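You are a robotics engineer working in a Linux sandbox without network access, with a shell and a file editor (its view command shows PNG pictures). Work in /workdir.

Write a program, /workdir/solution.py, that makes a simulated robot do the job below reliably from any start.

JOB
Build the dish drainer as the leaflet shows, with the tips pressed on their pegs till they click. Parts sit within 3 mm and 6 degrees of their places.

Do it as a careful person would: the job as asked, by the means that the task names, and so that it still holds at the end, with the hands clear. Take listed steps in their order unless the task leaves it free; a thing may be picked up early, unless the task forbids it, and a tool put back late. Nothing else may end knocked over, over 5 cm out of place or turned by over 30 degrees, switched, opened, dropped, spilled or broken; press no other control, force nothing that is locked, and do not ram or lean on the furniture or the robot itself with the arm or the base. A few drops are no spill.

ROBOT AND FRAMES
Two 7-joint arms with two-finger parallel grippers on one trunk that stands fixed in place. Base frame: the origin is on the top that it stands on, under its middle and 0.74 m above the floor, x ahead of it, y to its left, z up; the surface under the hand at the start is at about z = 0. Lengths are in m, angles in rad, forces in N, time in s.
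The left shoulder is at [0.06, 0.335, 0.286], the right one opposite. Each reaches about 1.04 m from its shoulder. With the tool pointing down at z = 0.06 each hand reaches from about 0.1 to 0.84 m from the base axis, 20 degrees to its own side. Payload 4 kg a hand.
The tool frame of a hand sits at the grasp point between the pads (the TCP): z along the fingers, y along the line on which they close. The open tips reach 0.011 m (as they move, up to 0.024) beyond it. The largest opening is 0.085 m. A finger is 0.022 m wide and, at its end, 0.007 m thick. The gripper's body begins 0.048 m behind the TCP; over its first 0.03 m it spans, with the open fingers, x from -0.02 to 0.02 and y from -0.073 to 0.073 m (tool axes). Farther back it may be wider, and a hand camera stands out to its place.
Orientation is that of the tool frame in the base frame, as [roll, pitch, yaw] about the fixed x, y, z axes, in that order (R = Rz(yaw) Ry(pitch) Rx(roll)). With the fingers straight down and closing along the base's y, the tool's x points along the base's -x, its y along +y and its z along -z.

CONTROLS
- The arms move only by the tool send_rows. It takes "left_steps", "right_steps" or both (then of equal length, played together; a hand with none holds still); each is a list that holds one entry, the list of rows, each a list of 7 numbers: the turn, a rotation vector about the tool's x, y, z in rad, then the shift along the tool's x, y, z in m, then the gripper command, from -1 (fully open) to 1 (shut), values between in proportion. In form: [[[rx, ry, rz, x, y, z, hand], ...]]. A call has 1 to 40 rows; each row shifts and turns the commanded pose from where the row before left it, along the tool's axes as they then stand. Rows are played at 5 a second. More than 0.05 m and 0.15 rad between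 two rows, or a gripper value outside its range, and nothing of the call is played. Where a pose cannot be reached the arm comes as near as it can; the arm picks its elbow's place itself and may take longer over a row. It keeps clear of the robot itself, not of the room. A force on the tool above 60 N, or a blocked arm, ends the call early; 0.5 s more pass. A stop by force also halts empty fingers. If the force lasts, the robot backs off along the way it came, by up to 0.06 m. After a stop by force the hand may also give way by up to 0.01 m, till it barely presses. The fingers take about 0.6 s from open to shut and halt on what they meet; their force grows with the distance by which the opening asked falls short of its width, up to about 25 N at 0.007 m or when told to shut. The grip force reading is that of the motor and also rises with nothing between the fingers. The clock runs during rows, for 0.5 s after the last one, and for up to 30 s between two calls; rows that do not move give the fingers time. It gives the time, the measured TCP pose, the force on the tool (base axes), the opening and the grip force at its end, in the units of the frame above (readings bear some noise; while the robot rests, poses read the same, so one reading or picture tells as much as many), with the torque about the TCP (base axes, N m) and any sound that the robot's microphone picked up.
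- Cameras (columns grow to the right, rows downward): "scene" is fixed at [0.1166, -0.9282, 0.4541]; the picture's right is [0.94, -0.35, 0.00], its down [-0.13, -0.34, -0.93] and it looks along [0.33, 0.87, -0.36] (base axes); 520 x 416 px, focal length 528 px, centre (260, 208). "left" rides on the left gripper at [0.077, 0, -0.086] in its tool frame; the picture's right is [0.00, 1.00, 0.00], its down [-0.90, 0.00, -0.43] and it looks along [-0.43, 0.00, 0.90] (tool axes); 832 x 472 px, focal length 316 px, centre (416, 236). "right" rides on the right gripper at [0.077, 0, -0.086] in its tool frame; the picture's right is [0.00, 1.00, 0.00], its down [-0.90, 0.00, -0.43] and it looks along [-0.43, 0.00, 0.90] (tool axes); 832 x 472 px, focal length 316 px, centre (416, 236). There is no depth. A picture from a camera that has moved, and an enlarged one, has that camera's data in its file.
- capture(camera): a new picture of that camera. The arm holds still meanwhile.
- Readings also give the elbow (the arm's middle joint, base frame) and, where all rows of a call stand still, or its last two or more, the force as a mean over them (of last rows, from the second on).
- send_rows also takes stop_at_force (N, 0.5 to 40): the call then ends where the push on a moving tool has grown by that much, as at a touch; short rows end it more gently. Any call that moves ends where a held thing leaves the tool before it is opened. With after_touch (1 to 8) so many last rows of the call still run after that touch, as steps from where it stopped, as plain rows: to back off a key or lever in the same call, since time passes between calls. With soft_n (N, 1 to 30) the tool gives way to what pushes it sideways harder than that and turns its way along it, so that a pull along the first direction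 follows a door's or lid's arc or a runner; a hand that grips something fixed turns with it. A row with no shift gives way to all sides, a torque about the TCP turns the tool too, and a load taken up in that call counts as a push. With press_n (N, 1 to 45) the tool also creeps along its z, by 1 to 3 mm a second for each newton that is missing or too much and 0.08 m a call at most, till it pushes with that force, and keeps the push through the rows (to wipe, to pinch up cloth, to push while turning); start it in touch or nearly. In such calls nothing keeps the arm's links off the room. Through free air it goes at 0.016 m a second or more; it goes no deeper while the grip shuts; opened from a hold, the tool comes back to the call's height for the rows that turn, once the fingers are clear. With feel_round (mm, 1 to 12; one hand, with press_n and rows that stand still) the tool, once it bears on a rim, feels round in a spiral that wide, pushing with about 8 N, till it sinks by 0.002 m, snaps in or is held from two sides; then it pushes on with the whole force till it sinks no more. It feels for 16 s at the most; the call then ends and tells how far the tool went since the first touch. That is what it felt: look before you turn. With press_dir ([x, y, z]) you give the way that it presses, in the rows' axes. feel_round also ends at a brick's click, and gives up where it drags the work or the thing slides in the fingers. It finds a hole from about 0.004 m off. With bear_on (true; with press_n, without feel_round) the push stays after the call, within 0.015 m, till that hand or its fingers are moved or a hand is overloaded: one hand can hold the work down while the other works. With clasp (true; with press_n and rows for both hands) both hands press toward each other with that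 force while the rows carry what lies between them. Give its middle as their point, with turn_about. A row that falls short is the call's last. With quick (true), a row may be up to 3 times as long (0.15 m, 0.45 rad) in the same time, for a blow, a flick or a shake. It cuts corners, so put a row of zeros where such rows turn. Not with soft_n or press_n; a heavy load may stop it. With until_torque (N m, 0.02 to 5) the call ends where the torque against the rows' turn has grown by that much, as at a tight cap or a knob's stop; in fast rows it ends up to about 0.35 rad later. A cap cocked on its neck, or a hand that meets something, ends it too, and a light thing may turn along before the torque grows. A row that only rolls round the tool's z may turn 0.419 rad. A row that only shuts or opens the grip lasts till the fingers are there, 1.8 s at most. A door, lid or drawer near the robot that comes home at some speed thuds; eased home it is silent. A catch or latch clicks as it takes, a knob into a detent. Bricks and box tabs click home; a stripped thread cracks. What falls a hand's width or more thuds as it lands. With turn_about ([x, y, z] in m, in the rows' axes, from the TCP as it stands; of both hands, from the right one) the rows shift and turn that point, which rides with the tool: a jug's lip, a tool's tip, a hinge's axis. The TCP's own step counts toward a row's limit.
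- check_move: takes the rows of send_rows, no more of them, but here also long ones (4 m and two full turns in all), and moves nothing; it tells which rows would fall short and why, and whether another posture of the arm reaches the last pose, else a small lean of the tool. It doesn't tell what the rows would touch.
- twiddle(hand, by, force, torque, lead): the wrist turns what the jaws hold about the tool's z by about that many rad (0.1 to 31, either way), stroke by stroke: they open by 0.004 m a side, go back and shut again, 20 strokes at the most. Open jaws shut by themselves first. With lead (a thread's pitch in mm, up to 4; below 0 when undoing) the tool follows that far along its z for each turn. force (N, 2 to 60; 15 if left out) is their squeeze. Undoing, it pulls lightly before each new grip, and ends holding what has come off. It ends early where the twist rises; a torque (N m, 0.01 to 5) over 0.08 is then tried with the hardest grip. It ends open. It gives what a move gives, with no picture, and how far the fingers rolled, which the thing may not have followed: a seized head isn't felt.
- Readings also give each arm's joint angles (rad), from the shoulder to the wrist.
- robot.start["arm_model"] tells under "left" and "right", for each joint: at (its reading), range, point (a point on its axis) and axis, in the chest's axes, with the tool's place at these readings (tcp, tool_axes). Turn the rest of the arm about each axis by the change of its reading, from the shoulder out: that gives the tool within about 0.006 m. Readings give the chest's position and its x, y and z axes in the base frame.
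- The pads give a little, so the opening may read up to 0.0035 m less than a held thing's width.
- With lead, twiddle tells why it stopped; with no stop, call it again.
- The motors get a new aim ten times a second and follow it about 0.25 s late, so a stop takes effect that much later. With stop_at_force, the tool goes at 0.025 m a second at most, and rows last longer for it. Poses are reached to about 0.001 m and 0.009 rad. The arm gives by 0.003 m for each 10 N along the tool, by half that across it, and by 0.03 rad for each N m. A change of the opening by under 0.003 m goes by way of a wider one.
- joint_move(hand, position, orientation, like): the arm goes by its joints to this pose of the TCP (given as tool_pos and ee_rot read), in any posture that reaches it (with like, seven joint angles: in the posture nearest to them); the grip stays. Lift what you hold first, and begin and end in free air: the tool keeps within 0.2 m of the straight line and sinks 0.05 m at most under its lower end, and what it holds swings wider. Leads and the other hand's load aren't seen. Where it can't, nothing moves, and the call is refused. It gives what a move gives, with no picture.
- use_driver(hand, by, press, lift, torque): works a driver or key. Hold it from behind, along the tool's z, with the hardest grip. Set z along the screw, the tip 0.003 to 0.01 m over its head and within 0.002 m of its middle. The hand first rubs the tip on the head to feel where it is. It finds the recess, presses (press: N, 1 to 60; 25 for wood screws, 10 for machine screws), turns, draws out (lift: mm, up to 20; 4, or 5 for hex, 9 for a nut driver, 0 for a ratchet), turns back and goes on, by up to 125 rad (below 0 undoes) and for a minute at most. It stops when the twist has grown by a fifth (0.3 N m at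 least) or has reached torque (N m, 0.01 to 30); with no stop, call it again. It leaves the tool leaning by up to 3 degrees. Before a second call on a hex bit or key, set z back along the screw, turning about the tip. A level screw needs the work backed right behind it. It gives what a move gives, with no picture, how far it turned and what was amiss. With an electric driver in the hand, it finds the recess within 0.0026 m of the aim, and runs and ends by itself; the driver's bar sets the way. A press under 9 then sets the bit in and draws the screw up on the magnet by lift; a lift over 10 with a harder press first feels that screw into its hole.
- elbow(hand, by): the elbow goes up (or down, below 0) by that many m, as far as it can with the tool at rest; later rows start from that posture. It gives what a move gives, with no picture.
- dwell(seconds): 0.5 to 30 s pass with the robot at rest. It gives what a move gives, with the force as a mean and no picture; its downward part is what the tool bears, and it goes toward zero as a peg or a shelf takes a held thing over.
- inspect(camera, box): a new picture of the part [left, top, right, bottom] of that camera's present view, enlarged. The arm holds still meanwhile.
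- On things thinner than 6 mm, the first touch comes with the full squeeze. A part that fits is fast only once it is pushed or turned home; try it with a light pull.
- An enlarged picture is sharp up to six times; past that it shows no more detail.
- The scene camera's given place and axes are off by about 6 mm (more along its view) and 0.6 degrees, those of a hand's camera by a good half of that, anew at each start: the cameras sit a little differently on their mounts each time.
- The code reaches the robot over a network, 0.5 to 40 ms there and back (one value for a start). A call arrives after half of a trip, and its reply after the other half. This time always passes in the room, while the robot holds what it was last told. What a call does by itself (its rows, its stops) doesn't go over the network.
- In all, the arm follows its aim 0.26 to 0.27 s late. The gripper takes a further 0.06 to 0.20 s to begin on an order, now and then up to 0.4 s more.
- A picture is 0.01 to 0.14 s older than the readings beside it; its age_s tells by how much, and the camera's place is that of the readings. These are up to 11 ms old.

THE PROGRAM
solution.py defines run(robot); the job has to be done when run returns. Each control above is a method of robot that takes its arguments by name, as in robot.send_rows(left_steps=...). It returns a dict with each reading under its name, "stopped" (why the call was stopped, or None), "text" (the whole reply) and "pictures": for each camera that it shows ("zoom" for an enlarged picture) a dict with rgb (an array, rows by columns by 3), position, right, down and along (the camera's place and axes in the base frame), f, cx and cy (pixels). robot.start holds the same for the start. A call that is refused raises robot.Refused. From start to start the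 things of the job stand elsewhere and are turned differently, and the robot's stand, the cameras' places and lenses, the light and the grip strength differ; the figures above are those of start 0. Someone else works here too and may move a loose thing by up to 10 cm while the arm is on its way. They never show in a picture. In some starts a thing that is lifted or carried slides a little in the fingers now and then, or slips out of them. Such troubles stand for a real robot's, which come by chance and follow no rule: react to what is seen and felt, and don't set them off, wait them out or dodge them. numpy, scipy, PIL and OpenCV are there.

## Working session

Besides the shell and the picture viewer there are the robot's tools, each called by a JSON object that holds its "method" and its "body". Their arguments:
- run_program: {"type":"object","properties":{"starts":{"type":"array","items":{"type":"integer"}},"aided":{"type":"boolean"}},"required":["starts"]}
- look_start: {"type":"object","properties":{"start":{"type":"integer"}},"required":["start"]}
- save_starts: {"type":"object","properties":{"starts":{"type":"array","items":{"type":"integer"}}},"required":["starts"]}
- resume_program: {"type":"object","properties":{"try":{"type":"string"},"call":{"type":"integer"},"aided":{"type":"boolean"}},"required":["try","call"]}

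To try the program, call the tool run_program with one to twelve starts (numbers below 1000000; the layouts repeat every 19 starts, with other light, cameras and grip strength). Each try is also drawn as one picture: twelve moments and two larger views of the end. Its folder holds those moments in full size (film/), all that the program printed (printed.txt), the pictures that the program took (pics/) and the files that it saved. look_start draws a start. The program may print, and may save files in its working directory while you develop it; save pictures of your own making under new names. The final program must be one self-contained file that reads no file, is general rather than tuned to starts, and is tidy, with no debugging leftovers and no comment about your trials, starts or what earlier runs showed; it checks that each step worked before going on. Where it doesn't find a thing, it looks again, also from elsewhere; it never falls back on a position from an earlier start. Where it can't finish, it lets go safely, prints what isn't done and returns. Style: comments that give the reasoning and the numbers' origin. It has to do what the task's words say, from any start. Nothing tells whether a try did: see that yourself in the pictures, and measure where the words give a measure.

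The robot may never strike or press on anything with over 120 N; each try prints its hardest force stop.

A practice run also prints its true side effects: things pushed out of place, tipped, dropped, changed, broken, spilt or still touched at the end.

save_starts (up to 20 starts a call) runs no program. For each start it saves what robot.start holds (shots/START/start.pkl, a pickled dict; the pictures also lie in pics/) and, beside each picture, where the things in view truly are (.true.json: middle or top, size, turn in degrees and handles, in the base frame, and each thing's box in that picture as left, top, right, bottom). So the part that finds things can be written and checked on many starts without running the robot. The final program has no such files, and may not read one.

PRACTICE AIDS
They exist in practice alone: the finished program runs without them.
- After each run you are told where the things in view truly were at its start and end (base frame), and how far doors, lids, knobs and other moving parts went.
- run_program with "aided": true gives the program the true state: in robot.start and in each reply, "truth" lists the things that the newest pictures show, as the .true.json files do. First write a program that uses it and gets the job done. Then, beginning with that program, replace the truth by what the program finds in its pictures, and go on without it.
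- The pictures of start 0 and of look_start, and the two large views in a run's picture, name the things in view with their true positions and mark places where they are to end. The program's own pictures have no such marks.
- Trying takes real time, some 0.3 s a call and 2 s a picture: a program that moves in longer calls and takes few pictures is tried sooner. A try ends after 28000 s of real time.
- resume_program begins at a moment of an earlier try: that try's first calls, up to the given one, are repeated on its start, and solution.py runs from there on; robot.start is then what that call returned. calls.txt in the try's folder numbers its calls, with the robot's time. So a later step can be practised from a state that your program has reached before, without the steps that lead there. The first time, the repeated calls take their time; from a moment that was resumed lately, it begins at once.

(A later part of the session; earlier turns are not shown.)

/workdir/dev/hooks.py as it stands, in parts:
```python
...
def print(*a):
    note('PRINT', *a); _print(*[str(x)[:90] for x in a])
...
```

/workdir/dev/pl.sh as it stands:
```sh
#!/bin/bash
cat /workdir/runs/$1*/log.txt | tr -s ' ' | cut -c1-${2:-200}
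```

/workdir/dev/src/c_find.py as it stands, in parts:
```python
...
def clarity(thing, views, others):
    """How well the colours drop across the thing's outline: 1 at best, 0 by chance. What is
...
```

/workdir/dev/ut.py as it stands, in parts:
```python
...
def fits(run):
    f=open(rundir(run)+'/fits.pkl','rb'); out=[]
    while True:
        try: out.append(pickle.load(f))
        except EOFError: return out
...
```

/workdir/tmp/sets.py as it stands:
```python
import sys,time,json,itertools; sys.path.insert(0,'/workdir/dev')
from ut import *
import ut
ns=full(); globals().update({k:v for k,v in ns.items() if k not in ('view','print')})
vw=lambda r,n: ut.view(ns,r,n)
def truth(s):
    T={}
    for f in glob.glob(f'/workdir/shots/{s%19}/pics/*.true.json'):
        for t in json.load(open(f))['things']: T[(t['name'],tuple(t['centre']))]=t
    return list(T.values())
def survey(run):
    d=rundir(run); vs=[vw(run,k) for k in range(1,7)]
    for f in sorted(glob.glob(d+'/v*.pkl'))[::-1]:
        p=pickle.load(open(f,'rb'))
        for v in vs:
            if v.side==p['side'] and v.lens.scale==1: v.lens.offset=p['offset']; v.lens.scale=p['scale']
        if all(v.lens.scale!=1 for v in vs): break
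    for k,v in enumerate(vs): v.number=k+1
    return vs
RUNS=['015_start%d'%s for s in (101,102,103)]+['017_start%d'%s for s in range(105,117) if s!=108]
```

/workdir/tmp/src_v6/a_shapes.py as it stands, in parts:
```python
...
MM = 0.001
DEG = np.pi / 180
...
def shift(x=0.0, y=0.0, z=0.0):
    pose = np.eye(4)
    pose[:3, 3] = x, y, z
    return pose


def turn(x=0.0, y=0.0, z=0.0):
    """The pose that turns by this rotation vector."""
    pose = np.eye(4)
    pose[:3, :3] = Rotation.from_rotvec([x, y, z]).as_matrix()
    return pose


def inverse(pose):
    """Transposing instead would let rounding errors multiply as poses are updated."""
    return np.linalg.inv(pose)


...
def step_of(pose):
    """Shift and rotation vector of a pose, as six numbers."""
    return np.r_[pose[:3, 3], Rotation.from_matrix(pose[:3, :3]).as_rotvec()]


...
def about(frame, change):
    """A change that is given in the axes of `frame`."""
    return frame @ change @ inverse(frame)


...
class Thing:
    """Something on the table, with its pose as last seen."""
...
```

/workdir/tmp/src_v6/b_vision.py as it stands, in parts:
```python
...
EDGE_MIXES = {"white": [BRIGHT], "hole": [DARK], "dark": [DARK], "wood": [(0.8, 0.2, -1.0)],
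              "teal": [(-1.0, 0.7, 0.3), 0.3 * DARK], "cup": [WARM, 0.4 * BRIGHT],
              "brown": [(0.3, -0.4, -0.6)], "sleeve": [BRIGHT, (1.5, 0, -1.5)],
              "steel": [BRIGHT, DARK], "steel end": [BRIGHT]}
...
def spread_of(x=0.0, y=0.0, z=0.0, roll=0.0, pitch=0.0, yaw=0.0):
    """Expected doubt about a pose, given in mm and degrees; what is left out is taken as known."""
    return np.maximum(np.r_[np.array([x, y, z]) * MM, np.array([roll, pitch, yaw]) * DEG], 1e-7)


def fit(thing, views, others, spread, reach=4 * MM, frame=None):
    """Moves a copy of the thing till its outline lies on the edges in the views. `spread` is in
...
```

View /workdir/tmp/a.png

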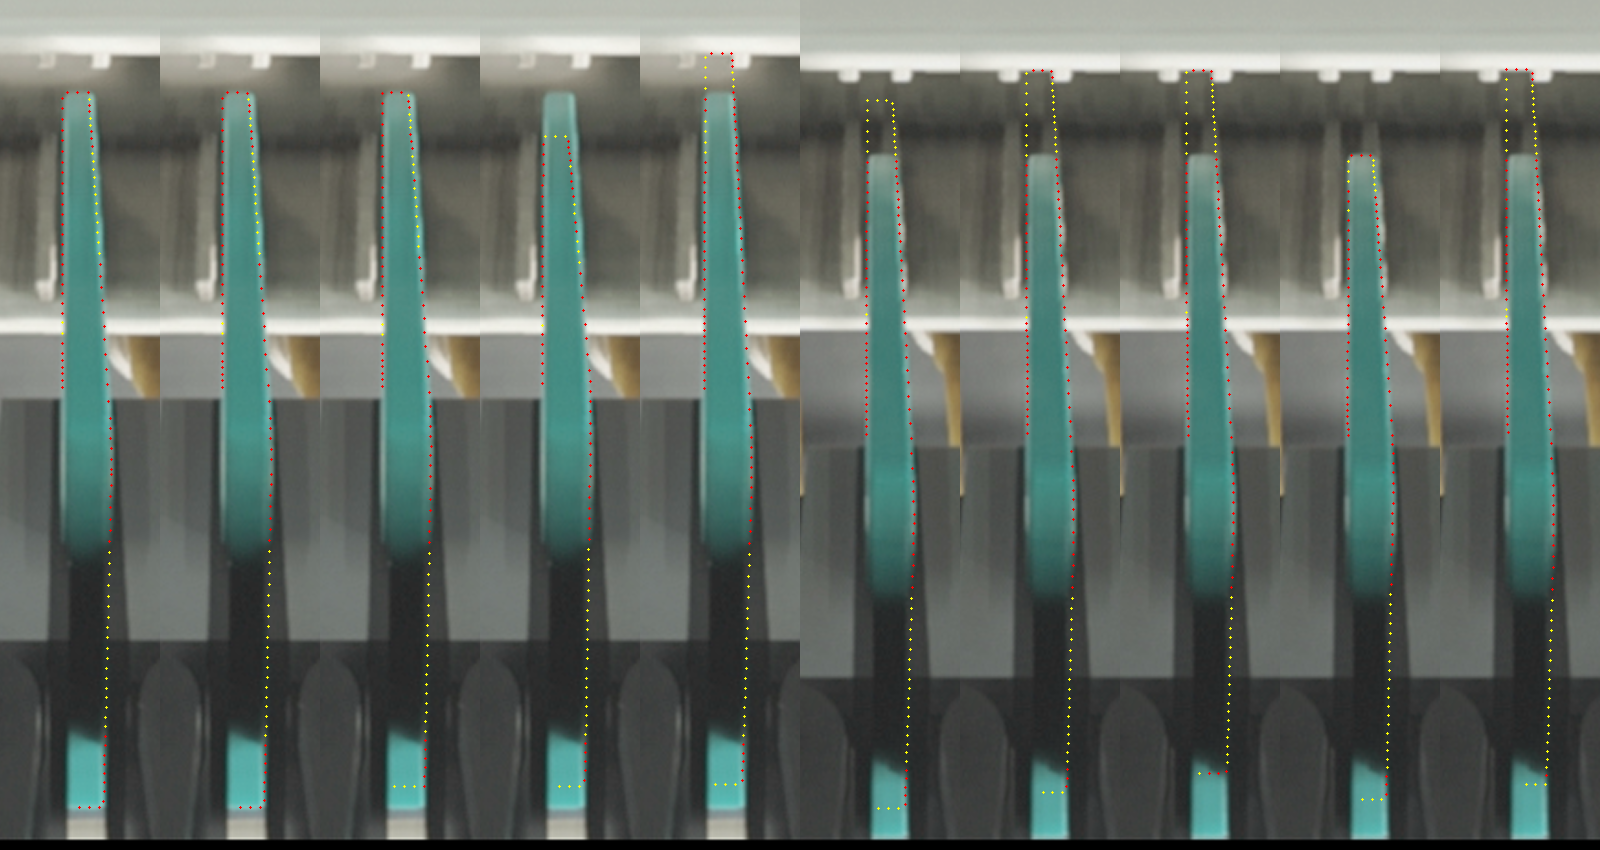

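```bash
cd /workdir/tmp; cat > t48.py <<'E'
from sets import *
from multiprocessing import Pool
def one(r):
    out=[]
    F=[f for f in fits(r) if f['kind']!='drainer']
    # groups of consecutive fits with same kind, views, spread
    groups=[]
    for f in F:
        key=(f['kind'],tuple(f['views']),tuple(np.round(f['spread'],6)))
        if groups and groups[-1][0]==key: groups[-1][1].append(f)
        else: groups.append((key,[f]))
    for key,fs in groups:
        if len(fs)<4 or len(key[1])!=1 or abs(key[2][0]-0.002)>1e-6: continue
        v=vw(r,key[1][0]); oth=[Thing(*o) for o in fs[0]['others'] if o[0] not in ('robot','hand')]
        rows=[]
        for f in fs:
            pose,share,length=f['result']
            rows.append(np.r_[step_of(inverse(fs[0]['frame'])@pose@inverse(fs[0]['start'])@fs[0]['frame'])*[1e3,1e3,1e3,57.3,57.3,57.3],share,length,clarity(Thing(key[0],pose),[v],oth)])
        out.append((r,key[0],key[1][0],np.array(rows)))
    return out
if __name__=='__main__':
    runs=sorted(d.split('/')[-1] for d in glob.glob('/workdir/runs/02[123]_*') if glob.glob(d+'/fits.pkl'))
    with Pool(8) as p: res=sum(p.map(one,runs),[])
    pickle.dump(res,open('held.pkl','wb')); print(len(res))
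E
nproc; time python t48.py
cat > t49.py <<'E'
import pickle,numpy as np
np.set_printoptions(suppress=True,precision=2,linewidth=200)
res=pickle.load(open('held.pkl','rb'))
for r,k,n,R in res:
    w=(R[:,6]-0.4)*R[:,7]; w[0]+=0.04*R[0,7]; a=w.argmax()
    w2=w+0.5*R[:,8]*R[0,7]; b=w2.argmax()
    d=np.abs(R[a,:6]-R[b,:6])
    if d.max()>1 or (a and np.abs(R[a,:6]-R[0,:6]).max()>1.5): print(r[-12:],k,n,'first',R[0,[0,2,3,4,6,8]],'old',R[a,[0,2,3,4,6,8]] if a else '-','new',R[b,[0,2,3,4,6,8]] if b else '-')
E
python t49.py
```

```text
2
585
021_start135 peg 181 first [-0.41  0.13  0.11 -0.66  0.75  0.69] old [ 1.05 -1.51  0.07 -0.04  0.84  0.72] new [ 1.05 -1.51  0.07 -0.04  0.84  0.72]
021_start135 peg 186 first [-0.17  0.09  0.1  -1.23  0.75  0.54] old [ 1.25 -1.51  0.06 -0.63  0.8   0.58] new [ 1.25 -1.51  0.06 -0.63  0.8   0.58]
021_start136 peg 27 first [ 0.24  0.46 -0.05  0.14  0.8   0.68] old [ 1.75 -2.04 -0.12  0.37  0.84  0.69] new [ 1.75 -2.04 -0.12  0.37  0.84  0.69]
021_start136 peg 55 first [ 0.64 -0.79  0.01  1.41  0.71  0.7 ] old [0.55 0.25 0.01 6.45 0.74 0.71] new [0.55 0.25 0.01 6.45 0.74 0.71]
021_start136 tip 107 first [ 0.1  -0.74 -0.   -1.31  0.73  0.58] old [ 1.   -2.01  0.01  0.29  0.8   0.62] new [ 2.15 -3.38 -0.01  5.66  0.8   0.63]
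021_start136 tip 108 first [-0.27  0.37  0.03 -0.43  0.66  0.47] old [ 2.01 -2.52 -0.01  6.26  0.7   0.51] new [ 2.01 -2.52 -0.01  6.26  0.7   0.51]
021_start137 divider 75 first [-0.12 -0.14 -0.    0.65  0.9   0.62] old - new [-0.34 -3.62 -0.01 -0.47  0.93  0.71]
021_start137 divider 77 first [ 0.11 -0.08  0.05  0.08  0.89  0.49] old - new [-0.07 -3.55  0.03 -0.96  0.93  0.55]
021_start137 divider 79 first [ 0.02 -0.05 -0.04  0.27  0.89  0.48] old - new [-0.18 -3.51 -0.05 -0.8   0.92  0.58]
021_start137 divider 81 first [ 0.07 -0.02 -0.   -0.02  0.9   0.5 ] old - new [-0.06 -3.37 -0.   -1.02  0.92  0.6 ]
021_start137 divider 83 first [ 0.08 -0.03  0.01 -0.09  0.89  0.49] old - new [-0.7  -3.39  0.04 -6.28  0.92  0.66]
021_start139 peg 27 first [-0.13  0.3   0.21  0.14  0.67  0.54] old [ 1.3  -1.92  0.1   0.41  0.7   0.58] new [ 1.3  -1.92  0.1   0.41  0.7   0.58]
021_start140 tip 40 first [ 0.24 -0.32  0.02 -0.04  0.5   0.13] old [ 1.41 -0.43  0.02  6.32  0.79  0.32] new [ 1.41 -0.43  0.02  6.32  0.79  0.32]
022_start141 tip 67 first [ 0.07 -0.77 -0.02 -0.92  0.66  0.7 ] old - new [ 1.99 -2.97 -0.01  6.23  0.68  0.72]
022_start141 tip 68 first [-0.1   0.13  0.02 -0.16  0.63  0.57] old - new [ 1.96 -2.36  0.01  6.58  0.63  0.65]
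022_start142 peg 54 first [0.49 1.8  0.16 0.8  0.6  0.48] old - new [-2.33 -4.46 -0.08 -2.75  0.63  0.68]
022_start142 peg 58 first [ 1.58  2.36 -0.3   0.94  0.56  0.45] old - new [ 0.15 -2.21 -0.34 -1.25  0.6   0.5 ]
022_start142 peg 59 first [-0.19  0.99  0.21  0.14  0.51  0.45] old [-2.24 -2.84  0.11 -2.34  0.59  0.49] new [-2.24 -2.84  0.11 -2.34  0.59  0.49]
022_start142 peg 65 first [-0.76  0.33  0.1  -0.47  0.61  0.51] old - new [-2.05 -4.03 -0.01 -2.44  0.63  0.59]
022_start142 tip 69 first [ 0.79  0.06 -0.04 -1.16  0.69  0.31] old - new [ 1.77 -1.22 -0.02  0.09  0.72  0.33]
022_start143 tip 84 first [ 0.79  0.3  -0.01 -0.38  0.7   0.75] old [ 2.57 -1.6  -0.01  7.36  0.77  0.75] new [ 2.57 -1.6  -0.01  7.36  0.77  0.75]
022_start144 peg 63 first [ 0.59  0.58  0.18 -0.7   0.73  0.44] old [ 2.08 -0.93  0.27 -0.09  0.87  0.52] new [ 2.08 -0.93  0.27 -0.09  0.87  0.52]
022_start144 tip 73 first [ 0.4  -0.03 -0.02 -0.71  0.89  0.43] old - new [ 2.33 -2.19  0.01  6.64  0.93  0.46]
022_start146 peg 59 first [-0.41  0.19 -0.18 -0.63  0.57  0.44] old - new [ 0.18 -1.98 -0.13 -0.89  0.6   0.52]
022_start146 tip 77 first [ 2.2   0.09 -0.02 -0.67  0.86  0.33] old [ 1.82  0.14  0.   -7.45  0.91  0.33] new [ 1.82  0.14  0.   -7.45  0.91  0.33]
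022_start147 tall hoop 37 first [0.52 0.75 1.39 1.05 0.73 0.81] old [ 0.98 -0.41  4.67 -0.83  0.86  0.81] new [ 0.98 -0.41  4.67 -0.83  0.86  0.81]
022_start147 low hoop 49 first [ 0.37  0.34 -1.02  0.57  0.67  0.57] old - new [ 1.55 -1.59 -7.75 -0.92  0.65  0.62]
022_start147 tip 69 first [ 0.4   0.23  0.02 -0.36  0.74  0.71] old - new [ 2.29 -1.86  0.01  6.85  0.78  0.73]
022_start147 divider 99 first [-0.1   0.1   0.18  0.13  0.36  0.28] old [ 0.2  -2.8   0.56 -7.49  0.43  0.28] new [ 0.2  -2.8   0.56 -7.49  0.43  0.28]
022_start147 divider 100 first [0.15 0.09 0.13 0.12 0.4  0.32] old - new [ 0.09 -2.91 -0.16 -7.98  0.44  0.44]
022_start147 divider 101 first [-0.32 -0.02  0.07  1.48  0.43  0.29] old [-0.07 -2.91  0.05 -8.07  0.5   0.56] new [-0.07 -2.91  0.05 -8.07  0.5   0.56]
022_start147 divider 107 first [-0.03  0.07 -0.23 -0.03  0.53  0.57] old [ 0.03 -2.91 -0.23 -0.31  0.59  0.55] new [ 0.03 -2.91 -0.23 -0.31  0.59  0.55]
022_start149 peg 53 first [-0.34  0.07 -0.1  -0.86  0.71  0.77] old [ 0.71 -1.97  0.1  -0.74  0.87  0.82] new [ 0.71 -1.97  0.1  -0.74  0.87  0.82]
022_start149 peg 64 first [-0.26  0.27 -0.01 -0.1   0.68  0.71] old [ 1.62 -1.7   0.53  0.66  0.79  0.84] new [ 1.62 -1.7   0.53  0.66  0.79  0.84]
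022_start149 tip 77 first [ 1.02 -0.14 -0.1  -1.1   0.8   0.74] old [ 2.92 -2.22 -0.03  6.47  0.87  0.78] new [ 2.92 -2.22 -0.03  6.47  0.87  0.78]
022_start149 divider 100 first [-0.27 -0.27  0.09  0.27  0.73  0.36] old - new [-0.06 -3.3   0.22 -0.38  0.81  0.49]
022_start149 divider 102 first [-0.02 -0.16 -0.08  0.09  0.73  0.35] old [ 0.26 -3.17  0.02 -0.48  0.84  0.5 ] new [ 0.26 -3.17  0.02 -0.48  0.84  0.5 ]
022_start150 rail 30 first [ 0.37 -3.21 -0.13 -7.58  0.56  0.54] old [ -0.61 -16.39   0.05   0.57   0.9    0.9 ] new [ -0.61 -16.39   0.05   0.57   0.9    0.9 ]
022_start150 peg 61 first [-0.19  0.25 -0.08 -1.17  0.67  0.57] old - new [-1.93 -3.88 -0.21 -3.66  0.68  0.69]
022_start150 tip 84 first [ 0.67  0.34 -0.01 -0.44  0.7   0.61] old - new [ 1.47 -0.66 -0.02  0.82  0.72  0.67]
022_start151 tall hoop 32 first [0.73 0.47 0.47 0.5  0.74 0.78] old [ 1.4  -0.88  0.75 -1.04  0.78  0.77] new -
022_start151 low hoop 49 first [-0.31  0.1   1.44  0.41  0.58  0.65] old [ 0.59 -1.59 -3.64 -1.    0.63  0.66] new [ 0.59 -1.59 -3.64 -1.    0.63  0.66]
022_start151 peg 65 first [-0.56 -0.04  0.17 -1.21  0.8   0.57] old [-0.44 -0.27  0.13 -1.25  0.78  0.58] new [ 1.53 -1.34  0.12 -0.22  0.78  0.63]
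022_start151 tip 70 first [ 0.42 -0.61  0.04 -1.62  0.67  0.56] old [ 1.23 -2.47  0.05 -0.01  0.75  0.61] new [ 1.23 -2.47  0.05 -0.01  0.75  0.61]
022_start152 low hoop 50 first [-0.08  0.42 -0.16 -0.03  0.67  0.54] old - new [ 0.09 -0.75 -0.01 -1.15  0.7   0.57]
022_start152 peg 59 first [-0.22  0.03 -0.06 -1.29  0.75  0.56] old - new [ 1.28 -1.73 -0.17 -0.77  0.79  0.65]
022_start152 divider 86 first [-0.12 -0.29 -0.09 -0.63  0.89  0.59] old - new [ 0.43 -1.94 -0.18 -6.75  0.88  0.65]
023_start153 tip 85 first [ 0.78 -0.45 -0.01 -1.25  0.81  0.58] old - new [ 1.61 -1.54  0.01 -0.14  0.84  0.62]
023_start153 tip 93 first [ 0.97 -0.37 -0.   -0.79  0.93  0.7 ] old - new [ 0.77 -0.46  0.05 -7.32  0.95  0.71]
023_start154 peg 72 first [-0.09  0.45 -0.06 -1.12  0.78  0.81] old [ 1.33 -1.18 -0.02 -0.6   0.84  0.84] new [ 1.33 -1.18 -0.02 -0.6   0.84  0.84]
023_start154 tip 84 first [ 0.76 -0.3   0.   -1.22  0.75  0.76] old [ 2.71 -2.5   0.01  6.36  0.79  0.8 ] new [ 2.71 -2.5   0.01  6.36  0.79  0.8 ]
023_start154 tip 88 first [ 0.64 -0.12  0.02 -0.93  0.79  0.81] old [ 2.55 -2.3  -0.02  6.62  0.81  0.85] new [ 2.55 -2.3  -0.02  6.62  0.81  0.85]
023_start155 tall hoop 51 first [ 0.47 -0.77  0.48 -0.49  0.67  0.81] old [ 0.55 -1.17 -3.73 -0.96  0.78  0.8 ] new [ 0.69 -1.31 -3.61 -1.1   0.78  0.81]
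023_start155 peg 95 first [ 0.15 -0.17  0.13 -1.43  0.79  0.59] old - new [ 1.38 -1.77  0.05 -0.97  0.82  0.7 ]
023_start155 tip 100 first [ 0.6  -0.88 -0.03 -1.66  0.64  0.68] old [ 2.68 -3.16 -0.03  6.06  0.7   0.71] new [ 2.68 -3.16 -0.03  6.06  0.7   0.71]
023_start156 tall hoop 36 first [ 0.09 -2.61 -3.73  1.03  0.67  0.71] old [-0.22 -4.37 -7.65 -1.05  0.83  0.8 ] new [-0.15 -3.92 -8.18 -0.09  0.82  0.88]
023_start156 peg 75 first [-0.55  0.42 -0.06 -0.26  0.62  0.41] old - new [-2.76 -4.87 -0.13 -3.13  0.66  0.65]
023_start157 low hoop 67 first [-0.51  0.74 -1.51  1.02  0.76  0.61] old - new [ 0.63 -1.08 -1.96 -0.61  0.73  0.69]
023_start157 tip 97 first [ 0.94  0.19 -0.02  0.46  0.28  0.27] old [ 1.73  0.12 -0.02  7.15  0.55  0.38] new [ 1.73  0.12 -0.02  7.15  0.55  0.38]
023_start157 divider 135 first [-0.1   0.06 -0.02 -0.07  0.67  0.74] old [ 0.86 -2.68  0.18  4.83  0.7   0.5 ] new -
023_start157 divider 137 first [ 0.43  0.11  0.03 -1.08  0.7   0.45] old - new [ 0.54 -2.69  0.03 -8.71  0.75  0.49]
023_start157 divider 138 first [-0.9  -0.56 -0.09  2.92  0.65  0.42] old - new [ 0.33 -2.67  0.11 -7.63  0.73  0.5 ]
023_start157 divider 139 first [ 0.18  0.07  0.16 -0.37  0.6   0.34] old [ 0.33 -2.79  0.13 -8.21  0.66  0.4 ] new [ 0.33 -2.79  0.13 -8.21  0.66  0.4 ]
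023_start157 divider 141 first [ 0.12  0.04  0.06 -0.12  0.68  0.32] old - new [ 0.21 -2.66  0.11 -7.66  0.74  0.37]
023_start157 divider 143 first [ 0.09  0.02  0.21 -0.03  0.63  0.29] old - new [  0.87  -2.46   0.17 -10.69   0.7    0.37]
023_start157 divider 144 first [-0.77 -0.21 -0.03  3.72  0.62  0.3 ] old - new [-0.47 -3.02 -0.04  3.05  0.63  0.38]
023_start157 divider 145 first [ 0.24  0.29  0.07 -0.44  0.57  0.27] old [ 0.29 -2.66  0.2  -8.21  0.67  0.37] new [ 0.29 -2.66  0.2  -8.21  0.67  0.37]
023_start158 tip 86 first [ 0.39 -0.24 -0.02 -0.78  0.67  0.72] old - new [ 1.17 -1.21 -0.02  0.73  0.71  0.73]
023_start159 low hoop 36 first [ 0.78  0.51 -0.38 -0.09  0.67  0.7 ] old - new [ 1.88 -1.81 -0.13  3.89  0.68  0.81]
023_start159 peg 85 first [-0.    0.46  0.2  -0.79  0.8   0.89] old [ 1.34 -1.37  0.4  -0.29  0.9   0.87] new [ 1.34 -1.37  0.4  -0.29  0.9   0.87]
023_start160 tip 91 first [ 1.55 -0.21  0.03 -1.77  0.63  0.57] old - new [ 3.35 -2.05 -0.02  6.35  0.69  0.62]
023_start160 tip 105 first [-0.28 -1.79  0.   -0.41  0.49  0.2 ] old [ 1.68 -2.74 -0.    7.9   0.71  0.28] new [ 1.68 -2.74 -0.    7.9   0.71  0.28]
023_start161 peg 65 first [-0.37  0.27 -0.09 -0.19  0.62  0.49] old - new [ 0.38 -2.05 -0.07 -0.27  0.65  0.53]
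023_start161 peg 71 first [ 0.11  0.28  0.24 -1.39  0.65  0.46] old [ 0.53 -2.38  0.29 -1.84  0.7   0.55] new [ 0.53 -2.38  0.29 -1.84  0.7   0.55]
023_start161 peg 79 first [-0.88 -0.03 -0.07 -0.62  0.58  0.34] old [-0.02 -2.22 -0.02 -0.6   0.63  0.53] new [-0.02 -2.22 -0.02 -0.6   0.63  0.53]
023_start161 divider 110 first [-0.03 -0.47  0.25 -0.91  0.86  0.81] old - new [ 1.15 -1.74  0.27 -0.32  0.9   0.82]
023_start162 tip 91 first [ 0.17 -0.56 -0.03 -0.87  0.58  0.42] old - new [ 1.04 -1.73 -0.03  0.43  0.62  0.43]
023_start163 low hoop 29 first [0.91 0.2  0.21 1.29 0.6  0.63] old [ 1.74 -1.42 -5.08 -0.14  0.66  0.63] new [ 1.74 -1.42 -5.08 -0.14  0.66  0.63]
023_start163 tall hoop 50 first [ 0.98 -0.91  0.84  0.95  0.74  0.69] old [ 1.68 -2.44  0.96 -0.76  0.79  0.68] new [ 1.68 -2.44  0.96 -0.76  0.79  0.68]
023_start163 peg 75 first [ 0.23  0.54  0.2  -0.95  0.73  0.59] old [ 1.82 -1.07  0.22 -0.31  0.84  0.67] new [ 1.82 -1.07  0.22 -0.31  0.84  0.67]
023_start163 divider 106 first [-0.07 -0.23 -0.14 -0.48  0.78  0.67] old [ 0.37 -2.8  -0.12 -0.86  0.82  0.51] new -
023_start164 tip 90 first [ 0.15 -0.62 -0.04 -1.18  0.78  0.47] old - new [-0.2  -0.37 -0.02 -4.02  0.89  0.53]
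real	0m29.362s
user	0m56.179s
sys	0m0.502s
```

```bash
cd /workdir/tmp; cat > t50.py <<'E'
from sets import *
from multiprocessing import Pool
TE=list(EDGE_MIXES['teal'])
def choose(v,oth,believed,pads,mode):
    starts=[believed]+[believed@shift(z=-3*MM)@about(pads,turn(0,p*DEG)) for p in (0,-8,8)]
    sp=spread_of(2,0.7,2,0.7,3.5,0.7)
    R=[fit(Thing('divider',p),[v],oth,sp,frame=p@pads) for p in starts]
    w=np.array([(s-0.4)*l for _,s,l in R]); w[0]+=0.04*R[0][2]
    if mode&2:
        c=np.array([clarity(Thing('divider',p),[v],oth) for p,_,_ in R])
        w[c<c[0]-0.02]=-9
    if mode&4:
        c=np.array([clarity(Thing('divider',p),[v],oth) for p,_,_ in R])
        w=w+0.5*c*R[0][2]; w[0]+=0.04*R[0][2]
    return R[w.argmax()]
def one(r):
    out=[]
    F=[f for f in fits(r) if f['kind']=='divider' and len(f['views'])==1 and f['frame'] is not None and (abs(f['spread'][0]-0.002)<1e-6 or abs(f['spread'][0]-0.0012)<1e-6)]
    seen=set(); last=None
    for f in F:
        n=f['views'][0]
        if n in seen: continue
        seen.add(n)
        if n-1 in seen and n-2 in seen: continue
        v=vw(r,n); oth=[Thing(*o) for o in f['others'] if o[0] not in ('robot','hand')]
        pads=inverse(f['start'])@f['frame']
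        row=[]
        for mode in (0,1,3,5):
            EDGE_MIXES['teal']=TE[:1] if mode&1 else TE
            for dz,dp in ((0,0),(3,0),(3,7),(0,-7),(0,4)):
                b=f['start']@shift(z=dz*MM)@about(pads,turn(0,dp*DEG))
                pose,s,l=choose(v,oth,b,pads,mode)
                e=step_of(inverse(f['start'])@pose)
                row.append([e[0]*1e3,e[2]*1e3,e[4]*57.3,s])
        out.append((r,n,np.array(row).reshape(4,5,4)))
    return out
if __name__=='__main__':
    runs=sorted(d.split('/')[-1] for d in glob.glob('/workdir/runs/02[23]_*') if glob.glob(d+'/fits.pkl'))
    with Pool(2) as p: res=sum(p.map(one,runs),[])
    pickle.dump(res,open('held2.pkl','wb')); print(len(res))
    A=np.array([x[2] for x in res])
    for m in range(4):
        print('mode',m,'share',A[:,m,0,3].mean().round(2),'foot x >2mm:',(np.abs(A[:,m,:,0])>2).sum(0),'pitch>3:',(np.abs(A[:,m,:,2])>3).sum(0),'z>2',(np.abs(A[:,m,:,1])>2).sum(0))
E
time python t50.py
```

```text
100
mode 0 share 0.86 foot x >2mm: [ 2  4 31 19 52] pitch>3: [ 2  4 28 15 47] z>2 [ 3 45 14 23 10]
mode 1 share 0.81 foot x >2mm: [ 1  2 16 17 10] pitch>3: [ 0  2 14 17  8] z>2 [ 4 76 48 31  6]
mode 2 share 0.81 foot x >2mm: [ 1  2 16 30 13] pitch>3: [ 0  2 14 30 11] z>2 [ 3 76 49 19  2]
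mode 3 share 0.81 foot x >2mm: [ 0  2  6 33 13] pitch>3: [ 0  2  4 33 11] z>2 [ 2 70 38 17  2]
real	1m20.813s
user	2m32.367s
sys	0m0.167s
```

```bash
cd /workdir; cp -r dev/src tmp/src_v7; cat tmp/ed.py; for d in runs/02[23]_*; do r=$(basename $d); dev/pl.sh $r 130 | awk -v r=$r '/^(rail|hoop|peg|tip|cup|divider)( [0-9])?$/{n=$0} /placed.*!!|correcting|no grip|on the rim|stuck|again|blocked|by joints|STOPPED/{print substr(r,10)" "n": "$0}'; done | grep -v '^157' | cut -c1-120
```

```text
def edit(path, *pairs):
    p='/workdir/dev/src/'+path; s=open(p).read()
    for a,b in zip(pairs[::2],pairs[1::2]):
        assert s.count(a)==1,(path,s.count(a),a[:80])
        s=s.replace(a,b)
    open(p,'w').write(s)
def between(path,start,end,new):
    p='/workdir/dev/src/'+path; s=open(p).read()
    assert s.count(start)==1,(path,s.count(start),start)
    i=s.index(start); j=s.index(end,i+len(start)) if end else len(s)
    open(p,'w').write(s[:i]+new+s[j:])
142 rail 2:  on the rim !!
142 rail 2:  STOPPED stopped in row 2 (right hand): it sank and bears again, or is held from two sides; the commanded po
142 hoop 3:  on the rim !!
142 hoop 1:  placed hoop 1 [ 0.47 0. -0.03 -1.4 0.53 0.58] miss 2.74 0.95 0.31 !!
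142 hoop 1:  correcting right 0.43 0.02
142 peg 2:  on the rim !!
142 cup:  on the rim !!
142 cup:  STOPPED stopped in row 2 (right hand): it sank and bears again, or is held from two sides; the commanded pos
142 divider 2:  stuck !!
142 divider 2:  stuck !!
142 divider 2:  placed divider 2 [-1.21 -2.37 0.18 0.08 -0.39 -0.86] miss 2.87 0.83 0.22 !!
143 rail 2:  on the rim !!
143 rail 2:  STOPPED stopped in row 2 (right hand): it sank and bears again, or is held from two sides; the commanded po
143 hoop 4:  by joints !! [-2.24 -0.82 -1.93 2.27 -1.35 1.36 -0.4 ]
143 hoop 1:  placed hoop 1 [ 0.27 0.14 -0.1 -1.68 0.36 0.57] miss 3.22 0.94 0.3 !!
143 hoop 1:  correcting left 0.43 0.02
144 hoop 4:  by joints !! [-2.23 -0.81 -1.94 2.27 -1.35 1.34 -0.41]
144 hoop 5:  on the rim !!
144 hoop 5:  again !!
144 hoop 5:  on the rim !!
144 hoop 5:  again !!
144 hoop 5:  on the rim !!
144 hoop 5:  again !!
144 peg 1:  stuck !!
144 cup:  on the rim !!
144 cup:  STOPPED stopped in row 2 (right hand): it sank and bears again, or is held from two sides; the commanded pos
145 cup:  on the rim !!
145 cup:  STOPPED stopped in row 2 (right hand): it sank and bears again, or is held from two sides; the commanded pos
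146 hoop 4:  placed hoop 4 [-0.08 -0.39 0.12 -2.38 0.22 0.11] miss 2.52 0.86 0.28 !!
146 hoop 4:  correcting right 0.39 0.02
146 hoop 3:  stuck !!
146 hoop 3:  placed hoop 3 [ 0.04 0.53 -0.07 3.31 0.08 0.07] miss 4.0 0.89 0.3 !!
146 hoop 3:  correcting right 0.79 0.02
146 cup:  on the rim !!
146 cup:  STOPPED stopped in row 2 (right hand): it sank and bears again, or is held from two sides; the commanded pos
147 rail 2:  on the rim !!
147 rail 2:  STOPPED stopped in row 2 (right hand): it sank and bears again, or is held from two sides; the commanded po
147 hoop 2:  placed hoop 2 [-0.98 -0.38 -0.26 -1.75 -0.23 0.24] miss 2.93 0.97 0.31 !!
147 hoop 2:  correcting left 0.64 0.02
147 hoop 1:  placed hoop 1 [-0.06 0.77 0.04 2.28 0.07 0.44] miss 2.76 0.94 0.3 !!
147 hoop 1:  correcting left 0.43 0.02
147 tip 2:  on the rim !!
147 divider 2:  stuck !!
147 divider 2:  stuck !!
147 divider 2:  stuck !!
147 divider 2:  again !!
147 divider 2:  stuck !!
147 divider 2:  stuck !!
147 divider 2:  stuck !!
147 divider 2:  again !!
147 divider 2:  stuck !!
147 divider 2:  stuck !!
147 divider 2:  stuck !!
147 divider 2:  again !!
147 divider 2:  stuck !!
147 divider 2:  stuck !!
147 divider 2:  stuck !!
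147 divider 2:  again !!
147 divider 2:  stuck !!
147 divider 2:  stuck !!
147 divider 2:  stuck !!
147 divider 2:  again !!
147 divider 2:  stuck !!
147 divider 2:  stuck !!
147 divider 2:  stuck !!
147 divider 2:  again !!
148 rail 2:  on the rim !!
148 rail 2:  STOPPED stopped in row 2 (left hand): it sank and bears again, or is held from two sides; the commanded pos
148 hoop 1:  on the rim !!
148 tip 3:  by joints !! [ 0.88 0.78 1.51 2.33 -0.69 1.13 -0.8 ]
149 hoop 1:  placed hoop 1 [-2.05 0.62 0.34 1.27 0.22 0.64] miss 2.55 0.94 0.31 !!
149 hoop 1:  correcting left 0.36 0.02
149 hoop 5:  stuck !!
149 cup:  on the rim !!
149 cup:  STOPPED stopped in row 2 (right hand): it sank and bears again, or is held from two sides; the commanded pos
149 divider 1:  placed divider 1 [-0. -3.88 0.09 -1.96 0.05 -0.19] miss 2.31 0.97 0.11 !!
149 divider 1:  correcting right 0.15 0.02
149 divider 2:  stuck !!
149 divider 2:  stuck !!
149 divider 2:  stuck !!
149 divider 2:  again !!
149 divider 2:  stuck !!
149 divider 2:  placed divider 2 [-0.32 -3.7 -0.1 -1.48 -0.34 -0.47] miss 2.57 0.99 0.11 !!
149 divider 2:  correcting right 0.14 0.02
149 divider 2:  by joints !! [-1.44 1. -1.98 1.52 0.53 1.78 1.12]
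150 rail 2:  on the rim !!
150 rail 2:  placed rail 2 [ 3.42 0.97 0.04 -0.34 0.55 -0.57] miss 3.67 0.84 0.67 !!
150 rail 2:  correcting left 0.15 0.03
150 cup:  on the rim !!
150 cup:  STOPPED stopped in row 2 (right hand): it sank and bears again, or is held from two sides; the commanded pos
151 hoop 2:  placed hoop 2 [-0.04 0.44 -0.12 1.51 0.05 0.48] miss 2.32 0.93 0.31 !!
151 hoop 2:  correcting left 0.42 0.02
151 hoop 2:  placed hoop 2 [-0.13 -0.02 -0.24 -1.78 0.1 0.33] miss 3.02 0.95 0.31 !!
151 hoop 2:  correcting left 0.42 0.02
152 rail 1:  on the rim !!
152 rail 1:  placed rail 1 [0.5 3.78 0.52 0.1 0.61 0.68] miss 3.85 0.62 0.63 !!
152 rail 1:  correcting left 0.11 0.03
152 hoop 4:  on the rim !!
152 hoop 4:  placed hoop 4 [-1.73 -0.7 1.99 -0.25 -0.06 1.14] miss 2.68 0.81 0.28 !!
152 hoop 4:  correcting left 0.43 0.02
152 hoop 2:  stuck !!
152 divider 1:  stuck !!
153 hoop 1:  placed hoop 1 [-0.47 0.26 -0.23 2.25 -0.05 0.26] miss 3.32 0.91 0.31 !!
153 hoop 1:  placed hoop 1 [-0.53 0.53 -0.29 2.2 -0.07 0.23] miss 3.03 0.91 0.31 !!
153 hoop 1:  correcting left 0.4 0.02
154 rail 2:  placed rail 2 [-1.55 0.45 1.79 0.53 0.66 -0.13] miss 2.31 0.93 0.59 !!
155 rail 2:  by joints !! [-0.82 0.2 -0.13 1.56 -0.32 1.66 2.27]
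155 rail 2:  by joints !! [ 2.16 0.24 -0.6 2.09 0.31 1.38 0.21]
155 hoop 2:  placed hoop 2 [ 0.13 0.6 -0.28 1.76 0.24 0.51] miss 2.51 0.92 0.31 !!
155 hoop 2:  placed hoop 2 [-0.13 0.48 -0.37 1.76 0.13 0.74] miss 2.61 0.91 0.31 !!
155 hoop 2:  correcting left 1.35 0.02
155 divider 2:  placed hoop 1 [-0.89 0.35 0.71 2.07 0. 0.24] miss 3.19 0.87 1.18 !!
155 divider 2:  placed hoop 1 [-0.55 0.85 0.08 2.32 -0.03 0.18] miss 2.8 0.87 1.11 !!
155 divider 2:  placed hoop 1 [-0.59 0.37 0.08 2.33 -0.03 0.37] miss 3.28 0.87 1.11 !!
155 divider 2:  correcting left 0.39 0.02
156 hoop 3:  placed hoop 3 [0.01 0.29 0.23 1.56 0.09 0.43] miss 2.56 0.93 0.33 !!
156 hoop 3:  placed hoop 3 [0.1 0.32 0.23 1.55 0.1 0.45] miss 2.52 0.93 0.33 !!
156 hoop 3:  correcting right 0.44 0.02
156 hoop 2:  placed hoop 2 [0.22 0.11 0.04 1.34 0.36 0.48] miss 2.4 0.96 0.31 !!
156 divider 2:  placed hoop 3 [-0.42 0.51 0.19 1.67 0.03 0.68] miss 2.47 0.91 1.06 !!
156 divider 2:  placed hoop 2 [ 0.65 0.26 -0.04 1.35 0.1 0.75] miss 2.34 0.9 1.11 !!
158 hoop 2:  placed hoop 2 [-0.01 0.21 -0.05 1.44 0.21 0.39] miss 2.44 0.93 0.31 !!
158 hoop 1:  placed hoop 1 [-0.09 0.46 0.1 1.53 0.04 0.49] miss 2.34 0.96 0.31 !!
158 hoop 1:  placed hoop 1 [-0.02 0.46 0.13 1.53 0.07 0.49] miss 2.33 0.96 0.31 !!
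158 hoop 1:  correcting left 1.6 0.02
158 divider 2:  placed hoop 2 [ 0.38 0.02 0.01 3.25 -0.08 0.07] miss 4.48 0.89 1.14 !!
158 divider 2:  placed hoop 2 [-0.28 0.56 0.13 3.41 -0.08 0.06] miss 4.08 0.92 1.12 !!
158 divider 2:  placed hoop 2 [ 0.31 0.62 0.13 3.41 -0.07 0.07] miss 4.01 0.92 1.12 !!
158 divider 2:  correcting left 0.61 0.02
159 cup:  on the rim !!
159 cup:  STOPPED stopped in row 2 (right hand): it sank and bears again, or is held from two sides; the commanded pos
160 rail 2:  STOPPED stopped in row 10 (left hand): the held thing left the tool; the commanded pose is now the measured
160 tip 2:  STOPPED stopped in row 18 (right hand): the held thing left the tool; the commanded pose is now the measured
161 hoop 1:  on the rim !!
162 hoop 4:  by joints !! [-2.24 -0.82 -1.93 2.26 -1.34 1.36 -0.4 ]
162 hoop 3:  placed hoop 3 [-0.07 -0.06 -0.28 -1.84 -0.12 0.17] miss 3.14 0.95 0.31 !!
162 hoop 3:  placed hoop 3 [-0.13 -0.11 -0.3 -1.83 -0.15 0.17] miss 3.09 0.95 0.31 !!
162 hoop 3:  correcting right 0.44 0.02
162 hoop 3:  placed hoop 3 [-0.48 0.14 -0.63 1.44 -0.29 0.55] miss 2.7 0.94 0.31 !!
162 hoop 3:  placed hoop 3 [-0.39 0.33 -0.6 1.39 -0.15 0.55] miss 2.38 0.94 0.31 !!
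162 hoop 3:  correcting right 0.44 0.02
162 cup:  on the rim !!
162 cup:  STOPPED stopped in row 2 (right hand): it sank and bears again, or is held from two sides; the commanded pos
162 divider 2:  placed hoop 2 [ 0.07 0.17 -0.01 2.5 0.11 0.24] miss 3.61 0.84 1.11 !!
162 divider 2:  placed hoop 2 [ 0.25 0.3 -0.07 2.39 0.05 0.23] miss 3.38 0.92 1.03 !!
162 divider 2:  placed hoop 2 [-0.17 0.54 -0.07 2.37 0.02 0.19] miss 3.12 0.92 1.03 !!
162 divider 2:  correcting left 0.64 0.02
163 hoop 4:  by joints !! [-2.25 -0.8 -1.95 2.26 -1.34 1.34 -0.41]
163 hoop 5:  on the rim !!
163 hoop 5:  again !! None
163 hoop 5:  on the rim !!
163 hoop 5:  again !! None
163 hoop 5:  stuck !!
164 hoop 3:  placed hoop 3 [-0.21 0.4 -0.26 1.59 0.07 0.41] miss 2.46 0.96 0.3 !!
164 hoop 3:  placed hoop 3 [-0.19 0.32 -0.25 1.6 0.11 0.36] miss 2.55 0.96 0.3 !!
164 hoop 3:  correcting left 0.42 0.02
164 hoop 1:  placed hoop 1 [-0.4 0.44 -0.11 -1.05 0.16 0.38] miss 2.4 0.96 0.31 !!
164 cup:  on the rim !!
164 divider 2:  stuck !!
```

```bash
cd /workdir; ls runs/023_start158* | grep -v '^v[0-9]\|^ck' ; cat runs/023_start158*/printed.txt | head -20; ls tmp/*.py | tr '\n' ' '; dev/pl.sh 023_start158 130 | grep -n 'placed hoop' 
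```

```text
calls.txt
film
film.png
fits.pkl
log.txt
pics
printed.txt
solution.py
The drainer is built.
tmp/e1.py tmp/e30.py tmp/e31.py tmp/e32.py tmp/e33.py tmp/e50.py tmp/e51.py tmp/e52.py tmp/e53.py tmp/e54.py tmp/ed.py tmp/exp1.py tmp/exp2.py tmp/exp3.py tmp/exp4.py tmp/exp5.py tmp/run_a.py tmp/sets.py tmp/setup.py tmp/t1.py tmp/t10.py tmp/t11.py tmp/t12.py tmp/t13.py tmp/t2.py tmp/t20.py tmp/t21.py tmp/t22.py tmp/t23.py tmp/t24.py tmp/t25.py tmp/t26.py tmp/t27.py tmp/t28.py tmp/t29.py tmp/t3.py tmp/t30.py tmp/t31.py tmp/t32.py tmp/t33.py tmp/t4.py tmp/t40.py tmp/t41.py tmp/t42.py tmp/t43.py tmp/t44.py tmp/t45.py tmp/t46.py tmp/t47.py tmp/t48.py tmp/t49.py tmp/t5.py tmp/t50.py tmp/t6.py tmp/t7.py tmp/t8.py tmp/t9.py tmp/world.py 59: placed hoop 4 [ 0.16 -0.13 0.34 -0.03 0.2 0.95] miss 0.42 0.9 0.28 
78: placed hoop 3 [-0.28 0.39 -0.04 -0.06 0.02 0.83] miss 0.56 0.96 0.31 
97: placed hoop 2 [-0.01 0.21 -0.05 1.44 0.21 0.39] miss 2.44 0.93 0.31 !!
100: placed hoop 2 [-0.02 0.35 -0.05 1.43 0.19 0.33] miss 2.27 0.93 0.31 
119: placed hoop 1 [-0.09 0.46 0.1 1.53 0.04 0.49] miss 2.34 0.96 0.31 !!
122: placed hoop 1 [-0.02 0.46 0.13 1.53 0.07 0.49] miss 2.33 0.96 0.31 !!
128: placed hoop 1 [0.11 0.45 0.14 1.24 0.19 0.65] miss 1.84 0.95 0.31 
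147: placed hoop 5 [ 0.07 0.06 0.39 -0.13 0.13 0.8 ] miss 0.45 0.9 0.28 
305: placed hoop 4 [-0.01 -0.07 -0.09 0.03 -0.16 0.57] miss 0.18 0.9 0.92 
307: placed hoop 3 [-0.13 -0.01 -0.03 0.12 -0.28 0.76] miss 0.44 0.93 1.07 
309: placed hoop 2 [ 0.38 0.02 0.01 3.25 -0.08 0.07] miss 4.48 0.89 1.14 !!
311: placed hoop 2 [-0.28 0.56 0.13 3.41 -0.08 0.06] miss 4.08 0.92 1.12 !!
314: placed hoop 2 [ 0.31 0.62 0.13 3.41 -0.07 0.07] miss 4.01 0.92 1.12 !!
320: placed hoop 2 [ 0.19 -0.09 0. -0.05 0.22 0.85] miss 0.37 0.94 0.31 
322: placed hoop 1 [0.67 0.33 0.15 1.09 0.18 0.55] miss 1.86 0.85 1.18 
324: placed hoop 5 [ 0.54 0.25 -0.29 -0.24 -0.04 0.73] miss 0.81 0.88 0.89 
```

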